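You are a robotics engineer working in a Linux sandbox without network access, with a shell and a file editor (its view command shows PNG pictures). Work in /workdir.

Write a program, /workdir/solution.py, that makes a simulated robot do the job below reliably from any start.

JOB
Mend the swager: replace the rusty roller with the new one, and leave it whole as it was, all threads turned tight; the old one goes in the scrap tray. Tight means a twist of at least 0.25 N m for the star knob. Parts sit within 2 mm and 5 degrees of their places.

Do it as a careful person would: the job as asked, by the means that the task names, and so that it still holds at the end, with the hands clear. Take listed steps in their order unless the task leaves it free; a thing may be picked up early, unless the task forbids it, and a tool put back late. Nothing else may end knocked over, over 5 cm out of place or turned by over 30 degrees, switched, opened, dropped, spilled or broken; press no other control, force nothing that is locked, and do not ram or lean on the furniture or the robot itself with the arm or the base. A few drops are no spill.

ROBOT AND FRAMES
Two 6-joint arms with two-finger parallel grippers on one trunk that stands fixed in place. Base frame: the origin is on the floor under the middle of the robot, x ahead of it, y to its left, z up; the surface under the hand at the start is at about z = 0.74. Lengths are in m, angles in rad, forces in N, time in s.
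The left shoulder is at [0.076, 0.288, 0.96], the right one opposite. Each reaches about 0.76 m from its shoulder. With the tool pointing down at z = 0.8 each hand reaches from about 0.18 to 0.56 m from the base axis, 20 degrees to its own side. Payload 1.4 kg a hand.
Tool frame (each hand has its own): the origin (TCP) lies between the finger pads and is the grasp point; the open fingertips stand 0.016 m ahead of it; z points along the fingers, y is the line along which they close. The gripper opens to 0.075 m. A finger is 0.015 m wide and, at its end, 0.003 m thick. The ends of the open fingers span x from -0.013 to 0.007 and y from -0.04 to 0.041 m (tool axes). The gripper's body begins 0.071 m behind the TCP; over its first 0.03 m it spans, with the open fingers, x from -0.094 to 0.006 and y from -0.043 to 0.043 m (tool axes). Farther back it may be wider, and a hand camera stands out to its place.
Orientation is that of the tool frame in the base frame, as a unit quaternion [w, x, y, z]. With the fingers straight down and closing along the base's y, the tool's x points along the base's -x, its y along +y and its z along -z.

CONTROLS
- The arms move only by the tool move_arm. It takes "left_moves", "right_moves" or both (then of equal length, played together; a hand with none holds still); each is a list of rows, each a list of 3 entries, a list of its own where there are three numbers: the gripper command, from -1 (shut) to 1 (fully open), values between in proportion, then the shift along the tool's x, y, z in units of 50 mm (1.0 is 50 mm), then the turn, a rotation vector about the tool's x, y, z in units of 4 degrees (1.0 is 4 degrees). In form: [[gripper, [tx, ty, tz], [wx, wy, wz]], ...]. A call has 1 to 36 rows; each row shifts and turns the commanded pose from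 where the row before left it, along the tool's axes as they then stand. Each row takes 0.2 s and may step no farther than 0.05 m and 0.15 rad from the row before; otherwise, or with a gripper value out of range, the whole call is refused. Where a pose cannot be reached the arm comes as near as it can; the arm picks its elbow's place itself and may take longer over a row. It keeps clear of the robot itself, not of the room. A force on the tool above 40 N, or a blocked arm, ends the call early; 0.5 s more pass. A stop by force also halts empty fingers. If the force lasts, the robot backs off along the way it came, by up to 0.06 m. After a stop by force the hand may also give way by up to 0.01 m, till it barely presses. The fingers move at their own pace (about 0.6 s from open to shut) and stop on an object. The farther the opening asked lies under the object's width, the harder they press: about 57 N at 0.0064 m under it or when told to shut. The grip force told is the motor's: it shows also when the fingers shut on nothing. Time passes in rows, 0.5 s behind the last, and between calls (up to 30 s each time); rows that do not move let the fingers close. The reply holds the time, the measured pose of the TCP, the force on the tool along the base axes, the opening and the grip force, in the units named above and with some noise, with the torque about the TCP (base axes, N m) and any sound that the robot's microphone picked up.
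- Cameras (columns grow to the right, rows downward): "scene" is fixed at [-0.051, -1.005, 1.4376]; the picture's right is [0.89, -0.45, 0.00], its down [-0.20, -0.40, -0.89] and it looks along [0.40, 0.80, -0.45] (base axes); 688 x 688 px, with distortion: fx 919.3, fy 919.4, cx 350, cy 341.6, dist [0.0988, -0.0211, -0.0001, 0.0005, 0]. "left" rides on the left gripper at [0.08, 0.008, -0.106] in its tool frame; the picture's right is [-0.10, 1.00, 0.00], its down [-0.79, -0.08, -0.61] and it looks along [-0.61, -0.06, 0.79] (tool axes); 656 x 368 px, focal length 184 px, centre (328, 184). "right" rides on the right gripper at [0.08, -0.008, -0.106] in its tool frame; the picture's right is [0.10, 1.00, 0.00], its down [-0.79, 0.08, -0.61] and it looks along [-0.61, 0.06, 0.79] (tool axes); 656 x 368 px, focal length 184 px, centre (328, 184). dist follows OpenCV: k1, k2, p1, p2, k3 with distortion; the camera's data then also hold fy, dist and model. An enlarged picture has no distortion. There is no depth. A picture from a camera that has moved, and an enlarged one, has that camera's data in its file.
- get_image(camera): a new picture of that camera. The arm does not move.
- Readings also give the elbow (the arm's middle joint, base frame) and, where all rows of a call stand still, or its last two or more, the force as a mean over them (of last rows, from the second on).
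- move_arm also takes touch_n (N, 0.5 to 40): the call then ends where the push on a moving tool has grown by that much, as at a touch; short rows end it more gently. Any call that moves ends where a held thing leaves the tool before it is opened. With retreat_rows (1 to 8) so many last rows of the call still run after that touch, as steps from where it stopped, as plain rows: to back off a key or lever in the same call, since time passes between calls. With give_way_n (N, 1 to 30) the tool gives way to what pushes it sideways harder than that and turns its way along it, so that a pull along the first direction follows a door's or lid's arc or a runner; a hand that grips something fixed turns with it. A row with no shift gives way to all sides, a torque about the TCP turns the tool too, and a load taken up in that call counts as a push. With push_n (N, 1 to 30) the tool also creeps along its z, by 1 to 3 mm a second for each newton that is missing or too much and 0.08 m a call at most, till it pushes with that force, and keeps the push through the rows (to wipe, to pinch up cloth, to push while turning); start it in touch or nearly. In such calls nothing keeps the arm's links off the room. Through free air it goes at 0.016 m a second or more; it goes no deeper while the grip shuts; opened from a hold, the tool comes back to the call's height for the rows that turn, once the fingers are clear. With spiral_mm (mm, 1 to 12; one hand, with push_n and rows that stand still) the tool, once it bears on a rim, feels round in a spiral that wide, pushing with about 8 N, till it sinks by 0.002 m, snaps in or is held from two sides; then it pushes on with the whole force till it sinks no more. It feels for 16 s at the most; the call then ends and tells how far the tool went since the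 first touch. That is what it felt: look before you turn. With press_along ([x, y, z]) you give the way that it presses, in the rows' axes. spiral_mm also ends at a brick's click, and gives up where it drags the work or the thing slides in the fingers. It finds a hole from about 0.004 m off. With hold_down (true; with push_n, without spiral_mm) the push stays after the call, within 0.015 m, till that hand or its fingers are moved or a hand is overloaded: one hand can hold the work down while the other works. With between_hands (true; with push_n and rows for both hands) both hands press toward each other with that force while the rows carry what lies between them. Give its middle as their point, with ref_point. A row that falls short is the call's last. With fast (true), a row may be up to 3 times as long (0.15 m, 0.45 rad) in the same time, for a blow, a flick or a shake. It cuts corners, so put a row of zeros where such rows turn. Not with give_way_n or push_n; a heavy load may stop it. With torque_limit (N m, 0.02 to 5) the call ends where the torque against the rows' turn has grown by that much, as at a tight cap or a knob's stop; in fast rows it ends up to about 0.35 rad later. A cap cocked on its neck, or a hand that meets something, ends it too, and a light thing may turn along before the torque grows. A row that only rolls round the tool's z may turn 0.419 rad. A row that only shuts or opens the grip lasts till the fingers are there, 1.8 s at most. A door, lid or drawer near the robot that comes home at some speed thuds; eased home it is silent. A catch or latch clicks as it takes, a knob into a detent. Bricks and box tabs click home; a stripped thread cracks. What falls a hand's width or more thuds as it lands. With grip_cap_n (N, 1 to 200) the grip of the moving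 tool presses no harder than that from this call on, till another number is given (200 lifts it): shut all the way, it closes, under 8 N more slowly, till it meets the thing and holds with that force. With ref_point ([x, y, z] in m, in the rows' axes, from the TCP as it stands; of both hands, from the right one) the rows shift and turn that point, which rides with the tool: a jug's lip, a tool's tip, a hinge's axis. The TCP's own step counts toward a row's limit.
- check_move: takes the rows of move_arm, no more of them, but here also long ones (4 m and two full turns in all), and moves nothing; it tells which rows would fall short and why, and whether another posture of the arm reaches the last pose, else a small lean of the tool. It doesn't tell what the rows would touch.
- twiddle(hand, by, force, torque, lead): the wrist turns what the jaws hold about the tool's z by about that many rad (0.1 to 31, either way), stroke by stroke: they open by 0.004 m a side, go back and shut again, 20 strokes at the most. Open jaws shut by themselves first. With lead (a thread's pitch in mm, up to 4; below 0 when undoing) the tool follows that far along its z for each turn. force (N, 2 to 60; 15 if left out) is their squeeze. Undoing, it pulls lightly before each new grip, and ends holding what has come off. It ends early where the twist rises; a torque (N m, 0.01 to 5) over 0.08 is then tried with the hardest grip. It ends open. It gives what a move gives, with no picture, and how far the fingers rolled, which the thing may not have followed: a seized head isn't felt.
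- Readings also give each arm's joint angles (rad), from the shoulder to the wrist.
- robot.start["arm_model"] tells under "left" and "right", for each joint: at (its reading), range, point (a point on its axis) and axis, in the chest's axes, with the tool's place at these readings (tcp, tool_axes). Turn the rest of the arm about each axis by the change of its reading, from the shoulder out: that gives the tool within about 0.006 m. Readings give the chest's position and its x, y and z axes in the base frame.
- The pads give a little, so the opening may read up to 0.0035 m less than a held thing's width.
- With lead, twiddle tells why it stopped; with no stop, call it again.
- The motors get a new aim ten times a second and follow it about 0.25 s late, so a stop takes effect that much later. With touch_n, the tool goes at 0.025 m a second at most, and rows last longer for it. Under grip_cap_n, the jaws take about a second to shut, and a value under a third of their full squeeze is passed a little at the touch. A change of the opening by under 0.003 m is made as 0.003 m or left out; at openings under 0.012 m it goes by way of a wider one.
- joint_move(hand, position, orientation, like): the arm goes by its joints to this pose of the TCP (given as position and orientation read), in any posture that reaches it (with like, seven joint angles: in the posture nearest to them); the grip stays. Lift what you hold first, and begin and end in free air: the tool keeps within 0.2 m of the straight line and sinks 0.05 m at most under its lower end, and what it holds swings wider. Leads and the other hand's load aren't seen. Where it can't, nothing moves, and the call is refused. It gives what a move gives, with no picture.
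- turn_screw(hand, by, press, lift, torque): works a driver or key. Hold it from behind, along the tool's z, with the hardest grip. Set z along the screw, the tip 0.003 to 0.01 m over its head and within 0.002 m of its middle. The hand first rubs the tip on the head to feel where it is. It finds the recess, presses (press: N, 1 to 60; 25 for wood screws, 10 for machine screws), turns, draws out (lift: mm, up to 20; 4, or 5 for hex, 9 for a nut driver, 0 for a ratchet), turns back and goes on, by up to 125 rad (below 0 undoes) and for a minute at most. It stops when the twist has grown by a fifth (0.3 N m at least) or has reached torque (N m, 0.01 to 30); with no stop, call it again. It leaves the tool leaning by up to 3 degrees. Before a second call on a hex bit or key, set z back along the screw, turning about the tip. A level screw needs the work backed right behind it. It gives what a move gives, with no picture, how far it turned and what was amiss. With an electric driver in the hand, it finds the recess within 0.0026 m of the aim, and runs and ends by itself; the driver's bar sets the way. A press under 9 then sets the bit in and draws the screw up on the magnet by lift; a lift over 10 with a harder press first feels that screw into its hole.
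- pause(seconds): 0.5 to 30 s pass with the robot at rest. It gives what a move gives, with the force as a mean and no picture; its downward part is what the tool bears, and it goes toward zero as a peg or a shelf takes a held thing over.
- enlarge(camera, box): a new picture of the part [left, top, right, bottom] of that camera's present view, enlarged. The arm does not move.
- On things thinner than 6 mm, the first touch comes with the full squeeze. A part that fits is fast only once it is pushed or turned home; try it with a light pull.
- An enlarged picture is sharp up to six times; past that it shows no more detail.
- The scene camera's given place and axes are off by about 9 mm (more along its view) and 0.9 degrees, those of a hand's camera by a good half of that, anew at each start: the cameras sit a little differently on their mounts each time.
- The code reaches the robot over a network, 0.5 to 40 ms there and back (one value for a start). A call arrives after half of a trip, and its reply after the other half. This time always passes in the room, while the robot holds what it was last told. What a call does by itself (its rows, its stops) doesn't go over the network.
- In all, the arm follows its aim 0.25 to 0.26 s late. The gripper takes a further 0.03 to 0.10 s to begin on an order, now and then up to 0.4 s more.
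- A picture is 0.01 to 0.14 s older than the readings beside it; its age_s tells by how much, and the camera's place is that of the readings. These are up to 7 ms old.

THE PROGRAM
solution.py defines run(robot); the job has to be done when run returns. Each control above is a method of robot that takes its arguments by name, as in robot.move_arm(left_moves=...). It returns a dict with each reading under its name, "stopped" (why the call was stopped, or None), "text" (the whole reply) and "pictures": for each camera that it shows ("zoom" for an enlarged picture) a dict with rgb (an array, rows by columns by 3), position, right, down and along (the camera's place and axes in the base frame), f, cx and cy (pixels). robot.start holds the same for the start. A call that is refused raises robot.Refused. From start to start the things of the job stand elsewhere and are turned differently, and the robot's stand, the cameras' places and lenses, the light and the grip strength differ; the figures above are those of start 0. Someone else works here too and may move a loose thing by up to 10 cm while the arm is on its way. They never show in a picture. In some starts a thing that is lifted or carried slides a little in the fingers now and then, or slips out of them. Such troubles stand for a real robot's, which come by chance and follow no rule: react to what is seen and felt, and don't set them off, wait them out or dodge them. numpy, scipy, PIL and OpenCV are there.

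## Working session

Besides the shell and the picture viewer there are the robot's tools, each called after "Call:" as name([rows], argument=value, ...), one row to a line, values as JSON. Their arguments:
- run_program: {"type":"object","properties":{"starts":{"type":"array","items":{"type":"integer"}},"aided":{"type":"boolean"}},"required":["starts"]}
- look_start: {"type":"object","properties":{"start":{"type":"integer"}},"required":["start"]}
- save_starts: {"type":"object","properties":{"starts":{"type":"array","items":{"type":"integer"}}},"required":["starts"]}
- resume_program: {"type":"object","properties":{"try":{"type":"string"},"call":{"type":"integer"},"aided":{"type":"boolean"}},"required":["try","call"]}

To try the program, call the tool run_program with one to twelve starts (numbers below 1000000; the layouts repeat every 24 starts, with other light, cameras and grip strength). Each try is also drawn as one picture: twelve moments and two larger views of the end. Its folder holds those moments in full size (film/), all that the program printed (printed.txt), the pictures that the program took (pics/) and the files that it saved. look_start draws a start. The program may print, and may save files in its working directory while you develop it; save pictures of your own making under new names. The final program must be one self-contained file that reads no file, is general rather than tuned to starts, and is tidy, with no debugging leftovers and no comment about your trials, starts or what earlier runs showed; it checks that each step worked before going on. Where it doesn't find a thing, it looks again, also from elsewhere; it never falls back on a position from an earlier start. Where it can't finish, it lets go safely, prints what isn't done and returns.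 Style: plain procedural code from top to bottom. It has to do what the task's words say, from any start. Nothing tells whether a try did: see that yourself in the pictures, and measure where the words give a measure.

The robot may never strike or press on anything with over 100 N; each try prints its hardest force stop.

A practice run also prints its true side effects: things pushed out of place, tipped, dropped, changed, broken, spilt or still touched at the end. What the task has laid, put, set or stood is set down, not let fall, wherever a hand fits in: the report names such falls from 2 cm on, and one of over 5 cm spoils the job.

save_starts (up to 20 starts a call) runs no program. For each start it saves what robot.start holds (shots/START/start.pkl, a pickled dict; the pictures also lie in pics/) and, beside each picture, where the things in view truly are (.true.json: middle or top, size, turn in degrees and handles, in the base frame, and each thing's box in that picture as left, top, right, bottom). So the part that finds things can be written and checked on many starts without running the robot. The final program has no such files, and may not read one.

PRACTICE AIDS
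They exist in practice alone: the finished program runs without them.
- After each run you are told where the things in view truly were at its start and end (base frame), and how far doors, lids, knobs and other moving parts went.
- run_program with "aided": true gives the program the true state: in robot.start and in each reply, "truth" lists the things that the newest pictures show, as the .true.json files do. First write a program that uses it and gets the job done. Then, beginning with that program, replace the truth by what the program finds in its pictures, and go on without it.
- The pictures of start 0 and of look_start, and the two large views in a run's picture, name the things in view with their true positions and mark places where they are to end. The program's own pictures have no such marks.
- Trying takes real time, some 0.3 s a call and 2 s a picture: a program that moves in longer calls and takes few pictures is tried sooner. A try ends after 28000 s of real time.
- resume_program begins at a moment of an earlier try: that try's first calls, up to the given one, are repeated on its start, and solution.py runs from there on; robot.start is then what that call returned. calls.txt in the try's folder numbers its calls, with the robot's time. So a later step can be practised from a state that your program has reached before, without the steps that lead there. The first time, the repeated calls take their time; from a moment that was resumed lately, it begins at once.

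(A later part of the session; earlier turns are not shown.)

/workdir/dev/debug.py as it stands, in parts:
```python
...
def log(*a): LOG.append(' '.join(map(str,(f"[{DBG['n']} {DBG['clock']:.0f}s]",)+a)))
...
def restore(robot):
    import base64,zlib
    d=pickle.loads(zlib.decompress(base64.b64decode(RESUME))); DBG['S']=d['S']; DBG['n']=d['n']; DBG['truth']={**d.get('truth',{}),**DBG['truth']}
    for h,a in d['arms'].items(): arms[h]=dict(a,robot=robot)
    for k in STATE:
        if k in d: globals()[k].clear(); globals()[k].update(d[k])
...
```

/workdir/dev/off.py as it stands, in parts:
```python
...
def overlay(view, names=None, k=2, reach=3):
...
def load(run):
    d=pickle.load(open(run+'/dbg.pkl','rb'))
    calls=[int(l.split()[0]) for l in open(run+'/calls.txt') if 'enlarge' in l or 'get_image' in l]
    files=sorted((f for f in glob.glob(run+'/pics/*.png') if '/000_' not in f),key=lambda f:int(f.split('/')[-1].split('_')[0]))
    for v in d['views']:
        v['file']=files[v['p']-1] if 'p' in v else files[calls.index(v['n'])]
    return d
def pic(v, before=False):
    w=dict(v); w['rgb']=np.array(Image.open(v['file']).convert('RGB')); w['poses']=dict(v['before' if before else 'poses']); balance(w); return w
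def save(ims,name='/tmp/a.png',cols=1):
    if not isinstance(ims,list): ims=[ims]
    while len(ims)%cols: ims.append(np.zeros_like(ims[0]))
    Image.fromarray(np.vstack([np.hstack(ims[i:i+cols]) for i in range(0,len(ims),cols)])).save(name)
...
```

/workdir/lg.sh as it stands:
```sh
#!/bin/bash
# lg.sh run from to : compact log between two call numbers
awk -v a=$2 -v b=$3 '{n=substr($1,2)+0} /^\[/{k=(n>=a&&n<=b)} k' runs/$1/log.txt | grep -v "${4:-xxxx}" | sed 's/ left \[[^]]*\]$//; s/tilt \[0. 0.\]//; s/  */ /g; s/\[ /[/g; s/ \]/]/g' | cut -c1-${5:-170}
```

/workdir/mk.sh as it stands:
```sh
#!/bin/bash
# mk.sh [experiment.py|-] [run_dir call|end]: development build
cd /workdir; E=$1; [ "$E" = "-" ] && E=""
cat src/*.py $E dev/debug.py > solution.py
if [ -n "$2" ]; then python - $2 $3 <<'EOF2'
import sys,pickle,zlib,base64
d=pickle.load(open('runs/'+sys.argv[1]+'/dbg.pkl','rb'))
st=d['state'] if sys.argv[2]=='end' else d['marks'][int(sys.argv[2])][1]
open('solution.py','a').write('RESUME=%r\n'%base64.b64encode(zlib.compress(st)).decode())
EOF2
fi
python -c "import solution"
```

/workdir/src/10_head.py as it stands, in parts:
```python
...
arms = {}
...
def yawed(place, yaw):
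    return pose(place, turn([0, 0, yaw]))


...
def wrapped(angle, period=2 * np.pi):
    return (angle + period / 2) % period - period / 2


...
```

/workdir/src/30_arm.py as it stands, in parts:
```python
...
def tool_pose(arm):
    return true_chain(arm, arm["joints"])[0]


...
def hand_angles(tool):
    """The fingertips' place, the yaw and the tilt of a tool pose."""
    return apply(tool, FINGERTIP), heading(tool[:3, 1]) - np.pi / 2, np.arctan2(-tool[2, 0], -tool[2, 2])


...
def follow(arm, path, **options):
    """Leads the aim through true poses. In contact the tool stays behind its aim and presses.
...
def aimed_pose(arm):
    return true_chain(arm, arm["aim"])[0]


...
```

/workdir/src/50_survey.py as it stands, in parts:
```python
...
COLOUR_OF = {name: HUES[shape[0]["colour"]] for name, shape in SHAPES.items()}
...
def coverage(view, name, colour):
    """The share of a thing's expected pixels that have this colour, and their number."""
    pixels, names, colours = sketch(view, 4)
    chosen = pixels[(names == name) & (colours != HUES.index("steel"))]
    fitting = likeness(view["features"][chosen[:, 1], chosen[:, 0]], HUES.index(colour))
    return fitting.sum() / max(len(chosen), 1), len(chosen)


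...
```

```bash
cd /workdir; grep -v "sight\|==" runs/019_start1/log.txt | cut -c1-190 | sed 's/  */ /g'
```

```text
[457 595s] eased tip [ -0.2 0.5 130. ] yaw -60.3 tilt 18.0 w 40.9 F [ 0.4 -0.4 2.2] T [ 0.16 -0.29 0.05]
[458 597s] ! move_arm {'torque_limit': 0.25} stopped in row 7 (left hand): the torque grew by the amount asked; the commanded pose is now the measured one ['stopped in row 7 (left hand): t
[458 597s] stroke 0 tip [ -1.4 -0.3 130.3] yaw -94.2 tilt 18.4 w 40.9 F [-1.3 0.5 0.6] T [-0.06 -0.36 -0.04]
[463 603s] look_at True knob:0.75/203 knob est [ 0. 0.6 131.5] tilt [-0. 0.] yaw -94 true [0.0, 0.0, 130.0, -4.0, 0] err [0. 0.6 1.5]
[465 608s] stroke 1 tip [ -0.2 -1. 128.3] yaw -94.7 tilt 18.4 w 40.9 F [-3.1 0.3 0.3] T [-0.12 -0.33 0.03]
[470 620s] stroke 2 tip [ -0.4 -0.9 128. ] yaw -94.6 tilt 18.0 w 40.9 F [-2.7 -0.2 0.2] T [ 0.06 -0.26 0.01]
[475 631s] stroke 3 tip [ -0.6 0.2 127.1] yaw -94.5 tilt 17.7 w 40.9 F [-5.9 3. 0.5] T [-0.3 -0.55 0.06]
[480 637s] look_at True knob:0.80/205 knob est [ -0.3 0.4 130. ] tilt [-0. 0.] yaw -95 true [0.0, 0.0, 129.0, -5.0, 0] err [-0.3 0.4 1. ]
[482 643s] stroke 4 tip [ -0.5 0.5 125.9] yaw -95.1 tilt 17.5 w 40.9 F [-4. 1.2 1.5] T [-0.13 -0.68 0.02]
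[487 654s] stroke 5 tip [ -0.5 -0.8 125.1] yaw -95.0 tilt 17.8 w 40.9 F [-4. 0.4 0.5] T [ 0.02 -0.64 0.07]
[492 665s] stroke 6 tip [ -0.7 -0.6 124.5] yaw -94.9 tilt 17.7 w 40.9 F [-3.6 0.8 -0.1] T [-0.09 -0.5 0.01]
[497 671s] look_at True knob:0.78/207 knob est [ -0.5 0.5 128.5] tilt [-0. 0.] yaw -95 true [0.0, 0.0, 127.0, -5.0, 0] err [-0.5 0.5 1.5]
[499 676s] stroke 7 tip [ -0.8 -1.2 122.1] yaw -95.6 tilt 17.9 w 40.9 F [-4. 0.5 0.2] T [-0.1 -0.88 0.02]
[504 688s] stroke 8 tip [ -0.5 -0.6 122.2] yaw -95.1 tilt 17.5 w 40.9 F [-4.9 1.2 0.3] T [-0.08 -0.96 0.02]
[509 699s] stroke 9 tip [ -0.5 -0.6 122.9] yaw -94.9 tilt 17.7 w 40.9 F [-5.3 0.8 -0.3] T [-0.07 -0.82 0.05]
[514 705s] look_at True knob:0.78/203 knob est [ -0.5 0.1 127.1] tilt [-0. 0.] yaw -95 true [0.0, 0.0, 126.0, -5.0, 0] err [-0.5 0.1 1.1]
[516 710s] stroke 10 tip [ -0.7 -0. 121.5] yaw -95.0 tilt 17.6 w 40.9 F [-4.1 1.1 0.3] T [ 0.01 -0.61 0.04]
[521 722s] stroke 11 tip [ -0.9 -0.9 121.6] yaw -95.1 tilt 17.4 w 40.9 F [-3. 1.1 -0.3] T [-0.04 -0.54 0.03]
[526 733s] stroke 12 tip [ -0.8 -0.8 120.3] yaw -94.9 tilt 17.3 w 40.9 F [-8.5 1. -0.3] T [-0.04 -1.03 0.05]
[531 739s] look_at True knob:0.78/207 knob est [ -0.5 0.3 125.4] tilt [-0. 0.] yaw -96 true [0.0, 0.0, 124.0, -6.0, 0] err [-0.5 0.3 1.4]
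[533 745s] stroke 13 tip [ -0.9 -1.5 121.7] yaw -95.0 tilt 17.7 w 40.9 F [-3.5 -0.1 0.4] T [-0.05 -0.69 0.05]
[538 751s] look_at True knob:0.75/208 knob est [ -0.5 0.3 125.1] tilt [-0. 0.] yaw -95 true [0.0, 0.0, 124.0, -125.0, 0] err [-0.5 0.3 1.1]
[540 757s] stroke 14 tip [ -0.9 -1.3 121. ] yaw -94.9 tilt 17.3 w 40.9 F [-2.9 -1.6 1.7] T [ 0.29 -0.6 0.03]
[545 762s] look_at True knob:0.77/204 knob est [ -0.8 0.2 124.6] tilt [-0. 0.] yaw -96 true [0.0, 0.0, 123.0, 115.0, 0] err [-0.8 0.2 1.6]
[547 769s] stroke 15 tip [ -0.8 -2.5 119.5] yaw -95.0 tilt 18.0 w 40.9 F [-3.6 -0.6 1.2] T [ 0.05 -0.58 0. ]
[552 775s] look_at True knob:0.75/208 knob est [ -0.5 0.2 124.1] tilt [-0. 0.] yaw -96 true [0.0, 0.0, 123.0, -6.0, 0] err [-0.5 0.2 1.1]
[554 780s] stroke 16 tip [ -1. -1.7 118.5] yaw -95.4 tilt 17.8 w 40.9 F [-5. -0.1 0.5] T [ 0.01 -1.02 -0.01]
[559 786s] look_at True knob:0.70/206 knob est [ -0.4 0.3 123.3] tilt [-0. 0.] yaw -96 true [0.0, 0.0, 122.0, -126.0, 0] err [-0.4 0.3 1.3]
[561 790s] step lag 0.9 tip [ 1.9 1.1 119.6] yaw 16.3 tilt 17.7 w 41.2 F [ 1.4 -1.4 2.7] T [0.2 0.18 0.05]
[562 791s] step lag 1.0 tip [ 2.3 0.7 119.6] yaw 6.4 tilt 17.8 w 41.2 F [ 1.7 -1.8 2.7] T [ 0.28 0.37 -0.01]
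[563 793s] step lag 0.8 tip [ 2.7 0.6 119.2] yaw -3.8 tilt 18.0 w 41.2 F [ 0. -0.8 1.2] T [ 0.07 0.01 -0.01]
[564 795s] step lag 0.8 tip [ 2.6 -0. 119.2] yaw -13.8 tilt 18.3 w 41.2 F [ 0.8 -2.4 0.7] T [0.52 0.03 0.08]
[565 797s] step lag 0.8 tip [ 2.2 -0.7 119.2] yaw -23.8 tilt 18.4 w 40.9 F [ 1. -0.9 0.1] T [0.1 0. 0.03]
[566 798s] step lag 0.4 tip [ 2. -1.3 119.2] yaw -34.2 tilt 18.3 w 40.9 F [-0.3 -1.4 1.4] T [-0.05 -0.16 0.05]
[567 800s] step lag 0.5 tip [ 1.6 -1.7 118.9] yaw -44.1 tilt 18.3 w 40.9 F [ 0.1 -1.9 0.2] T [ 0.63 -0.2 0.06]
[568 802s] step lag 0.3 tip [ 1.2 -2.1 118.8] yaw -54.3 tilt 18.6 w 40.9 F [-0.2 -1.7 -0.1] T [ 0.51 -0.19 0.02]
[569 804s] step lag -0.2 tip [ 0.7 -2.4 118.9] yaw -64.8 tilt 18.4 w 40.9 F [-1.4 -2.8 0.6] T [ 0.53 -0.32 0.06]
[570 805s] step lag 0.3 tip [ 0. -2.7 118.5] yaw -74.3 tilt 18.4 w 40.9 F [-2.9 -1. 0. ] T [ 0.03 -0.44 0.06]
[571 807s] step lag 0.3 tip [ -0.8 -2.8 119. ] yaw -84.3 tilt 18.3 w 40.9 F [-2.2 -1.3 -0.4] T [ 0.23 -0.44 -0.01]
[572 809s] step lag -0.1 tip [ -1.5 -2.7 118.8] yaw -94.7 tilt 18.1 w 40.9 F [-4. -1.2 0.7] T [ 0.28 -0.53 -0.02]
[577 815s] look_at True knob:0.74/205 knob est [ -0.5 0. 122.9] tilt [-0. 0.] yaw -95 true [0.0, 0.0, 122.0, 115.0, 0] err [-0.5 0. 0.9]
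[579 818s] step lag 0.5 tip [ 1.6 1.4 119. ] yaw 15.9 tilt 17.9 w 40.9 F [ 1.3 -1. 2.4] T [0.24 0.17 0.04]
[580 820s] step lag 0.7 tip [ 1.9 0.9 119.1] yaw 6.1 tilt 18.0 w 40.9 F [ 1.7 -1.1 1.3] T [0.03 0.01 0.05]
[581 822s] step lag 0.9 tip [ 1.8 0.8 118.6] yaw -3.7 tilt 17.9 w 40.9 F [-0.7 1.1 1.2] T [-0.43 -0.29 -0.02]
[582 824s] step lag 0.7 tip [ 1.8 0.3 118.6] yaw -13.9 tilt 17.9 w 40.9 F [ 0.5 -0.3 1.5] T [-0.45 -0.29 0.03]
[583 825s] step lag 0.6 tip [ 1.9 -0.2 118.6] yaw -24.0 tilt 18.1 w 40.9 F [-0.4 0.5 1.4] T [-0.38 -0.23 0.03]
[584 827s] step lag 0.7 tip [ 1.5 -0.6 118.6] yaw -33.9 tilt 18.2 w 40.9 F [-0.1 -1.5 0.6] T [ 0. 0.11 -0.06]
[585 829s] step lag 0.3 tip [ 1.1 -1.1 118.1] yaw -44.3 tilt 18.2 w 40.9 F [-4.2 0.7 0.6] T [ 0.2 -0.33 0.08]
[586 831s] step lag 0.5 tip [ 0.8 -1.5 118.3] yaw -54.1 tilt 18.5 w 40.9 F [-1.8 -0.7 0.6] T [ 0.24 -0.25 0.07]
[587 832s] ! move_arm {'torque_limit': 0.25} stopped in row 4 (left hand): the torque grew by the amount asked; the commanded pose is now the measured one ['stopped in row 4 (left hand): t
[587 832s] step lag 0.0 tip [ 0.4 -2. 118.6] yaw -58.7 tilt 18.5 w 40.9 F [-0.3 -1.1 0.8] T [-0.05 0.23 -0.06]
[589 834s] tighten, lag 0.9 tip [ 0.2 -2.2 118.5] yaw -59.0 tilt 18.6 w 40.9 F [-0.8 0.1 0.2] T [-0.06 0.21 -0.04]
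[591 837s] tighten, lag 1.9 tip [ 0.3 -2.1 118.4] yaw -59.1 tilt 18.5 w 40.9 F [-0.5 -0.9 -0.7] T [0.02 0.06 0.14]
[593 839s] tighten, lag 2.6 tip [ 0.3 -2.1 118.5] yaw -59.5 tilt 18.5 w 40.9 F [-1.3 -1.3 -0.4] T [0.04 0. 0.31]
[594 839s] [0.0, 0.0, 122.0, 30.0, 0]
[594 839s] real time 282
```

```bash
cd /workdir; cat > dev/x7.py <<'E'

def run(robot):
    restore(robot)
    arm = arms['left']
    def step(a):
        follow(arm,[yawed([0,0,0],a)@aimed_pose(arm)]*3)
        y=np.degrees(hand_angles(tool_pose(arm))[1]); log('yaw %.2f lag %.2f Tz %.2f w %.1f'%(wrapped(y,360),wrapped(y-np.degrees(hand_angles(aimed_pose(arm))[1]),360),arm['torque'][2],arm['width']*1000))
    for lim in (0.55,0.85):
        log('loosen')
        y0=hand_angles(tool_pose(arm))[1]
        for k in range(22):
            step(0.015)
            if wrapped(hand_angles(tool_pose(arm))[1]-y0)>0.09: break
        log('tighten')
        for k in range(22):
            step(-0.02)
            if arm['torque'][2]>lim: break
    log('loosen')
    y0=hand_angles(tool_pose(arm))[1]
    for k in range(25):
        step(0.015)
        if wrapped(hand_angles(tool_pose(arm))[1]-y0)>0.12: break
E
./mk.sh dev/x7.py 019_start1 end
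```

```text
(no output)
```

Call:
resume_program(try="019_start1", call=594, aided=true)

```text
start 1: the program ran to its end; ended at 945 s after 79 calls; force stops 0; side effects: swager knob is still touched; picture: runs/020_start1/film.png
truly, at the start (base frame, m): new roller middle [0.413, 0.264, 0.752], turned -156.0 degrees; black roller middle [0.43, -0.028, 0.792], turned -90.0 degrees; beading disc middle [0.43, 0.05, 0.801], turned -90.0 degrees; ring spacer middle [0.43, 0.05, 0.83], turned -90.0 degrees; bronze collar middle [0.43, 0.128, 0.82], turned -90.0 degrees; bronze collar middle [0.43, -0.028, 0.82], turned -90.0 degrees; bridge bar middle [0.43, 0.05, 0.843], turned -90.0 degrees; star knob middle [0.43, 0.05, 0.862], turned -90.0 degrees; rusty roller middle [0.43, 0.128, 0.792], turned -90.0 degrees; scrap tray top [0.327, -0.234, 0.744], turned -62.0 degrees; scrap tray middle [0.327, -0.234, 0.752], turned -62.0 degrees; leaflet middle [0.689, -0.078, 0.873], turned -82.0 degrees
truly, at the end (base frame, m): new roller middle [0.43, 0.128, 0.792], turned -175.0 degrees; black roller middle [0.43, -0.028, 0.792], turned -90.0 degrees; beading disc middle [0.43, 0.05, 0.801], turned -150.0 degrees; ring spacer middle [0.43, 0.05, 0.83], turned -90.0 degrees; bronze collar middle [0.43, 0.128, 0.82], turned -90.0 degrees; bronze collar middle [0.43, -0.028, 0.82], turned -90.0 degrees; bridge bar middle [0.43, 0.05, 0.843], turned -90.0 degrees; star knob middle [0.43, 0.05, 0.862], turned 26.0 degrees; rusty roller middle [0.34, -0.246, 0.756], turned -121.0 degrees; scrap tray top [0.327, -0.234, 0.744], turned -62.0 degrees; leaflet middle [0.689, -0.078, 0.873], turned -82.0 degrees; scrap tray middle [0.327,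 -0.234, 0.752], turned -62.0 degrees
```

```bash
cd /workdir; cut -d']' -f2- runs/020_start1/log.txt | cut -c1-150 | sed 's/ w 40.9//; s/yaw //; s/lag //; s/Tz //' | tr '\n' ';' | fold -w 200
```

```text
 loosen; -59.52 1.78 0.16; -59.52 0.92 0.07; -59.52 0.06 0.03; -59.34 -0.62 -0.07; -59.34 -1.48 -0.13; -58.83 -1.83 -0.17; -58.32 -2.17 -0.17; -56.97 -1.68 -0.14; -56.03 -1.60 -0.10; -54.75 -1.19 -0.1
1; -53.56 -0.85 -0.08; tighten; -53.63 0.23 0.00; -53.98 1.02 0.06; -54.91 1.23 0.09; -55.69 1.60 0.06; -56.52 1.92 0.12; -57.65 1.94 0.21; -58.58 2.15 0.20; -59.42 2.46 0.23; -60.20 2.82 0.33; -61.30
 2.87 0.35; -62.21 3.10 0.40; -63.16 3.29 0.40; -63.84 3.76 0.45; -64.96 3.79 0.50; -65.61 4.29 0.55; -66.66 4.38 0.63; loosen; -66.88 3.30 0.36; -66.88 2.45 0.24; -66.87 1.60 0.22; -66.77 0.83 0.06; 
-66.77 -0.03 0.01; -66.71 -0.82 -0.08; -66.65 -1.63 -0.10; -66.31 -2.15 -0.16; -66.22 -2.91 -0.30; -65.90 -3.46 -0.38; -65.40 -3.81 -0.47; -64.55 -3.82 -0.49; -63.31 -3.44 -0.40; -61.96 -2.95 -0.38; -
60.87 -2.72 -0.33; tighten; -60.87 -1.58 -0.15; -60.87 -0.43 -0.04; -61.04 0.55 0.09; -61.04 1.69 0.14; -61.31 2.57 0.27; -62.09 2.93 0.37; -62.66 3.51 0.38; -63.60 3.72 0.48; -64.70 3.77 0.47; -65.26
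 4.35 0.53; -66.20 4.55 0.58; -66.88 5.02 0.63; -68.15 4.90 0.68; -68.88 5.31 0.69; -69.88 5.46 0.71; -70.79 5.70 0.77; -71.74 5.89 0.86; loosen; -71.91 4.86 0.60; -72.06 3.86 0.42; -72.23 2.83 0.40; 
-72.17 2.02 0.26; -72.17 1.16 0.16; -72.05 0.42 0.06; -71.90 -0.28 -0.02; -71.90 -1.14 -0.05; -71.74 -1.84 -0.28; -71.47 -2.44 -0.49; -71.04 -2.86 -0.37; -70.75 -3.43 -0.42; -70.43 -3.98 -0.49; -69.93
 -4.33 -0.58; -69.32 -4.58 -0.66; -68.76 -4.88 -0.64; -67.23 -4.21 -0.56; -66.56 -4.40 -0.55; -65.58 -4.28 -0.56; -64.16 -3.71 -0.48; real time 127;
```

```bash
cd /workdir; echo START0; ./lg.sh 017_start0 160 200 'sight\|carried' 175 | head -24; ./lg.sh 017_start0 285 345 'sight\|carried' 175 | head -30; echo START2; ./lg.sh 017_start2 355 400 'sight\|carried\|File\|^ ' 175; echo START13;  ./lg.sh 017_start13 0 900 'sight\|carried\|File\|^ ' 175 | tail -14
```

```text
START0
[164 294s] let go, lag [-2.98 -0.61 -3.17 0.15 -0.04 0.01]
[165 294s] look_at True colla:1.00/136 collar est [-139.8 399.6 15.9] yaw 49 true [-137.0, 395.0, 16.0, -11.0, 0] err [-2.8 4.6 -0.1]
[165 294s] == take_off spacer
[170 302s] approached left tip [-0. -0.3 90.9] yaw -30.1 tilt 28.7 w 47.2 F [0.8 0.4 0.4] T [0.03 0.02 -0.04]
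[171 303s] hold tip [1. 0.4 90.5] yaw -30.0 tilt 28.9 w 30.8 F [-2. 1.2 2.2] T [0.04 0.01 0.]
[173 305s] held True space:0.89/116 spacer est [0.6 0.5 135.] tilt [-1.5 0.1] yaw -30 true [0.0, 0.0, 134.0, -90.0, 1] err [0.6 0.5 1.]
[173 305s] lifted, sag [0.58 0.8 -8.53 0.71 0.45 0.05] F [-0.8 0.1 -0.6]
[176 310s] held True space:0.99/116 spacer est [-56.7 382.4 57.9] tilt [1. 0.4] yaw 12 true [-54.0, 379.0, 58.0, -48.0, 1] err [-2.7 3.4 -0.1]
[181 317s] let go, lag [-4.33 -1.07 -6.97 -0.23 0.95 -0.03]
[182 317s] look_at False space:0.48/144 spacer est [-57. 380.3 7.] yaw 12 true [-55.0, 378.0, 7.0, -49.0, 0] err [-2. 2.3 0.]
[182 317s] ASTRAY The spacer does not stand where it was put.
[182 317s] == astray
[184 317s] look_at True space:0.77/90 spacer est [-56.5 380.6 6.8] yaw 12 true [-55.0, 378.0, 7.0, -49.0, 0] err [-1.5 2.6 -0.2]
[184 317s] == take_off disc
[189 324s] approached left tip [-0.7 0.2 73.1] yaw -30.0 tilt 28.5 w 55.6 F [0.6 -0.9 -0.1] T [-0.01 0.01 -0.01]
[190 326s] hold tip [0. 0.8 72.9] yaw -29.8 tilt 28.6 w 39.6 F [-0.4 0.8 0.6] T [-0.02 0.1 -0.04]
[192 329s] held True disc:0.76/275 disc est [-0.4 1.5 151.9] tilt [-0.2 0.2] yaw -30 true [-2.0, 1.0, 150.0, -90.0, 0] err [1.6 0.5 1.9]
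[192 329s] lifted, sag [0.08 1.49 -5.82 0.52 0.25 0.12] F [0.7 -0.4 -3.2]
[195 333s] held True disc:0.88/274 disc est [-160.4 300.8 71.1] tilt [0.2 0.1] yaw 59 true [-158.0, 298.0, 71.0, -1.0, 0] err [-2.4 2.8 0.1]
[200 340s] let go, lag [-1.58 0.39 -2.65 0.02 0.51 0.39]
[287 455s] look_at True space:0.55/122 spacer est [-52.6 389. 6.5] yaw 12 true [-51.0, 384.0, 7.0, -47.0, 0] err [-1.6 5. -0.5]
[293 461s] approached left tip [-46.9 390.9 10.4] yaw 12.3 tilt 29.6 w 47.2 F [-2.5 0.1 8.2] T [0.2 -0.05 0.04]
[296 464s] ASTRAY The spacer is not between the fingers.
[296 464s] == astray
[298 464s] look_at True space:0.88/88 spacer est [-72. 411.8 6.5] yaw 21 true [-71.0, 407.0, 7.0, -46.0, 0] err [-1. 4.8 -0.5]
[298 464s] == deliver spacer
[301 467s] look_at False space:0.23/75 spacer est [-72. 411.8 6.5] yaw 21 true [-71.0, 407.0, 7.0, -46.0, 0] err [-1. 4.8 -0.5]
[302 467s] look_at True space:0.93/120 spacer est [-72.8 411.3 5.7] yaw 21 true [-71.0, 407.0, 7.0, -46.0, 0] err [-1.8 4.3 -1.3]
[305 471s] approached left tip [-73.5 410.6 5.6] yaw 50.6 tilt 28.5 w 47.6 F [-0.5 -0.1 0.6] T [-0.02 -0.02 -0.01]
[306 472s] hold tip [-74.2 411.2 4.8] yaw 50.7 tilt 28.7 w 30.4 F [-0.4 0.6 0.5] T [0. 0. 0.01]
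[308 474s] held True space:1.00/108 spacer est [-73.8 412.1 26.5] tilt [-0. 0.8] yaw 51 true [-72.0, 408.0, 27.0, -46.0, 0] err [-1.8 4.1 -0.5]
[308 474s] lifted, sag [-1.16 0.42 -4.73 0.47 0.36 0.04] F [0.5 0.1 -0.9]
[309 478s] == line up spacer
[310 478s] held True space:0.84/108 spacer est [1. -0.2 141.9] tilt [0.1 0.1] yaw -30 true [0.0, -2.0, 143.0, -126.0, 1] err [1. 1.8 -1.1]
[316 483s] lined spacer est [0.2 -0.4 108.8] tilt [0. -0.1] yaw -30 true [-1.0, -1.0, 109.0, -127.0, 0] err [1.2 0.6 -0.2]
[317 483s] held True space:0.72/53 spacer est [-1.4 0.6 109.] tilt [3.2 -0.3] yaw -30 true [-1.0, -1.0, 109.0, -127.0, 0] err [-0.4 1.6 0.]
[321 486s] lined spacer est [0.3 0. 109.9] tilt [0.1 0.1] yaw -30 true [1.0, -2.0, 110.0, -127.0, 3] err [-0.7 2. -0.1]
[323 489s] slid False lag 20.9 spacer est [3.4 -2.1 103.] tilt [1. -0.] yaw -30 true [4.0, -4.0, 104.0, -127.0, 2] err [-0.6 1.9 -1.]
[324 506s] ! move_arm {'push_n': 8, 'spiral_mm': 5, 'press_along': [0.44548973405391756, -0.0004400295151074702, 0.8952869390461338]} None ['the left tool went since the first
[324 506s] felt tip [4.4 -1.7 100.5] yaw -30.2 tilt 26.9 w 30.4 F [-5.9 3.4 8.2] T [0.07 -0.03 0.05]
[325 508s] slid False lag 13.5 spacer est [4.1 -1.6 101.8] tilt [1.5 -0.2] yaw -30 true [4.0, -4.0, 104.0, -127.0, 3] err [0.1 2.4 -2.2]
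[326 510s] == line up spacer
[327 510s] held False spacer est [5.5 1.1 119.1] tilt [0.5 -0.1] yaw -30 true [6.0, -1.0, 120.0, -127.0, 4] err [-0.5 2.1 -0.9]
[334 515s] held False spacer est [-0.8 0.2 109.6] tilt [-0.1 0.] yaw -30 true [1.0, 1.0, 109.0, -127.0, 4] err [-1.8 -0.8 0.6]
[340 520s] lined spacer est [-1. -0.7 109.6] tilt [-0. 0.1] yaw -30 true [0.0, -1.0, 109.0, -127.0, 4] err [-1. 0.3 0.6]
[341 520s] held False spacer est [-1. -0.7 109.6] tilt [-0. 0.1] yaw -30 true [0.0, -1.0, 109.0, -127.0, 4] err [-1. 0.3 0.6]
START2
[356 486s] slid False lag 14.2 spacer est [-0.2 0.1 96.4] tilt [0.3 0.1] yaw -30 true [0.0, 0.0, 97.0, -90.0, 1] err [-0.2 0.1 -0.6]
[357 503s] ! move_arm {'push_n': 8, 'spiral_mm': 5, 'press_along': [0.2942470427252971, -0.0013747612209699686, 0.9557284069645532]} None ['the left tool went since the first 
[357 503s] felt tip [0.5 2.3 85.7] yaw -30.1 tilt 15.9 w 30.7 F [-7.7 1.6 7.8] T [0.13 0.01 0.06]
[358 504s] slid True lag 5.6 spacer est [1.5 1.5 87.6] tilt [-0.8 -1.] yaw -30 true [0.0, 0.0, 90.0, -90.0, 1] err [1.5 1.5 -2.4]
[361 507s] let go, lag [6.23 1.2 -31.32 0.45 -0.1 -0.06]
[363 507s] look_at True space:0.88/150 spacer est [0.3 0.6 90.] yaw -30 true [0.0, 0.0, 90.0, -91.0, 0] err [0.3 0.6 -0.]
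[363 507s] == deliver collar
[364 510s] ! move_arm {} stopped in row 13 (left hand): the force on the tool passed its limit at 46 N (the readings are from after the stop); the commanded pose is now the me
[364 510s] Traceback (most recent call last):
<run_path>.Trouble: the left hand met something on its way

[364 510s] real time 510
START13
[371 515s] look_at True colla:0.70/134 collar est [-0.5 78.5 80.7] yaw -30 true [0.0, 78.0, 80.0, -91.0, 0] err [-0.5 0.5 0.7]
[371 515s] == deliver bar
[374 519s] look_at True knob:0.78/136 knob est [-113.4 459.9 14.4] yaw 85 true [-112.0, 456.0, 14.0, -65.0, 0] err [-1.4 3.9 0.4]
[375 519s] look_at True bar:0.72/198 bar est [-1. 295.3 4.5] yaw 46 true [-17.0, 275.0, 5.0, 46.0, 0] err [16. 20.3 -0.5]
[377 521s] approached left tip [-10.3 285.4 5.6] yaw 46.7 tilt 28.7 w 48.2 F [-0.7 0. 0.3] T [0.02 -0.01 -0.03]
[378 522s] hold tip [-10.1 285.3 5.4] yaw 46.7 tilt 28.7 w 31.4 F [-0.9 1.4 1.1] T [-0.07 -0.04 -0.02]
[380 523s] held True bar:0.64/204 bar est [-2.4 293.2 26.6] tilt [-0. 0.2] yaw 46 true [-17.0, 275.0, 27.0, 46.0, 0] err [14.6 18.2 -0.4]
[380 523s] lifted, sag [0.15 -0.43 -1.89 0.11 0.07 0.03] F [0.6 0. -3.4]
[381 529s] == line up bar
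[382 529s] held True bar:0.66/198 bar est [4.1 -0. 145.1] tilt [0.1 0.5] yaw -90 true [6.0, 23.0, 145.0, -89.0, 1] err [-1.9 -23. 0.1]
[383 529s] Traceback (most recent call last):
<run_path>.Trouble: the swager is not to be made out

[383 529s] real time 521
```

```bash
cd /workdir; ./lg.sh 017_start8 296 316 'sight\|carried' 160; cd dev; cat > q.py <<'E'
exec(open('off.py').read())
ims=[]
for run,ns in (('0',(182,287,301)),('8',(301,)),('5',(236,)),('1',(393,))):
    d=load('../runs/017_start'+run)
    for n in ns:
        vs=[v for v in d['views'] if v['n']==n and v['groups']]
        v=vs[-1]; name=v['groups'][0][0][0]; w=pic(v); print(run,n,name,coverage(w,name,COLOUR_OF[name]))
        ims.append(overlay(w,k=1))
save(ims,cols=2)
E
python q.py
```

```text
[296 452s] let go, lag [-0.84 -0.12 -5.79 0.04 0. -0.1]
[298 452s] look_at True new r:0.81/186 new roller est [-0.3 78.6 52.5] yaw -45 true [0.0, 78.0, 52.0, 47.0, 0] err [-0.3 0.6 0.5]
[298 452s] == deliver disc
[301 456s] look_at False tray:0.22/142 tray est [-14.3 -270.2 4.9] yaw 147 true [-11.0, -274.0, 12.0, -124.0, 0] err [-3.3 3.8 -7.1]
[302 456s] look_at True tray:0.56/171 tray est [-7.6 -259.2 19.9] yaw 146 true [-11.0, -274.0, 12.0, -124.0, 0] err [3.4 14.8 7.9]
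[303 456s] look_at False knob:0.32/31 knob est [-117.7 -360.8 13.8] yaw -31 true [-118.0, -354.0, 14.0, -121.0, 0] err [0.3 -6.8 -0.2]
[304 456s] look_at False disc:0.33/202 disc est [-160.5 -162.4 25.3] yaw -69 true [-159.0, -79.0, 21.0, -113.0, 0] err [-1.5 -83.4 4.3]
[305 456s] look_at False disc:0.13/228 disc est [-160.5 -162.4 25.3] yaw -69 true [-159.0, -79.0, 21.0, -113.0, 0] err [-1.5 -83.4 4.3]
[305 456s] ASTRAY The disc is not where it was.
[305 456s] == astray
[307 456s] look_at False disc:0.28/135 disc est [-184.1 -58.5 21.5] yaw 96 true [-159.0, -79.0, 21.0, -113.0, 0] err [-25.1 20.5 0.5]
[309 456s] look_at False disc:0.29/198 disc est [-139.4 -111.7 21.5] yaw 16 true [-159.0, -79.0, 21.0, -113.0, 0] err [19.6 -32.7 0.5]
[313 464s] look_at True disc:0.88/130 disc est [-162.2 -85.1 17.9] yaw 34 true [-159.0, -79.0, 21.0, -113.0, 0] err [-3.2 -6.1 -3.1]
[313 464s] == deliver disc
[316 470s] look_at False tray:0.31/122 tray est [-7.6 -259.2 19.9] yaw 146 true [-11.0, -274.0, 12.0, -124.0, 0] err [3.4 14.8 7.9]
0 182 spacer (np.float32(0.9998741), 1602)
0 287 spacer (np.float32(0.8760024), 1278)
0 301 spacer (np.float32(0.771258), 626)
8 301 tray (np.float32(0.55642545), 913)
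5 236 rusty roller (np.float32(0.36533284), 2926)
1 393 tray (np.float32(0.727864), 1229)
```

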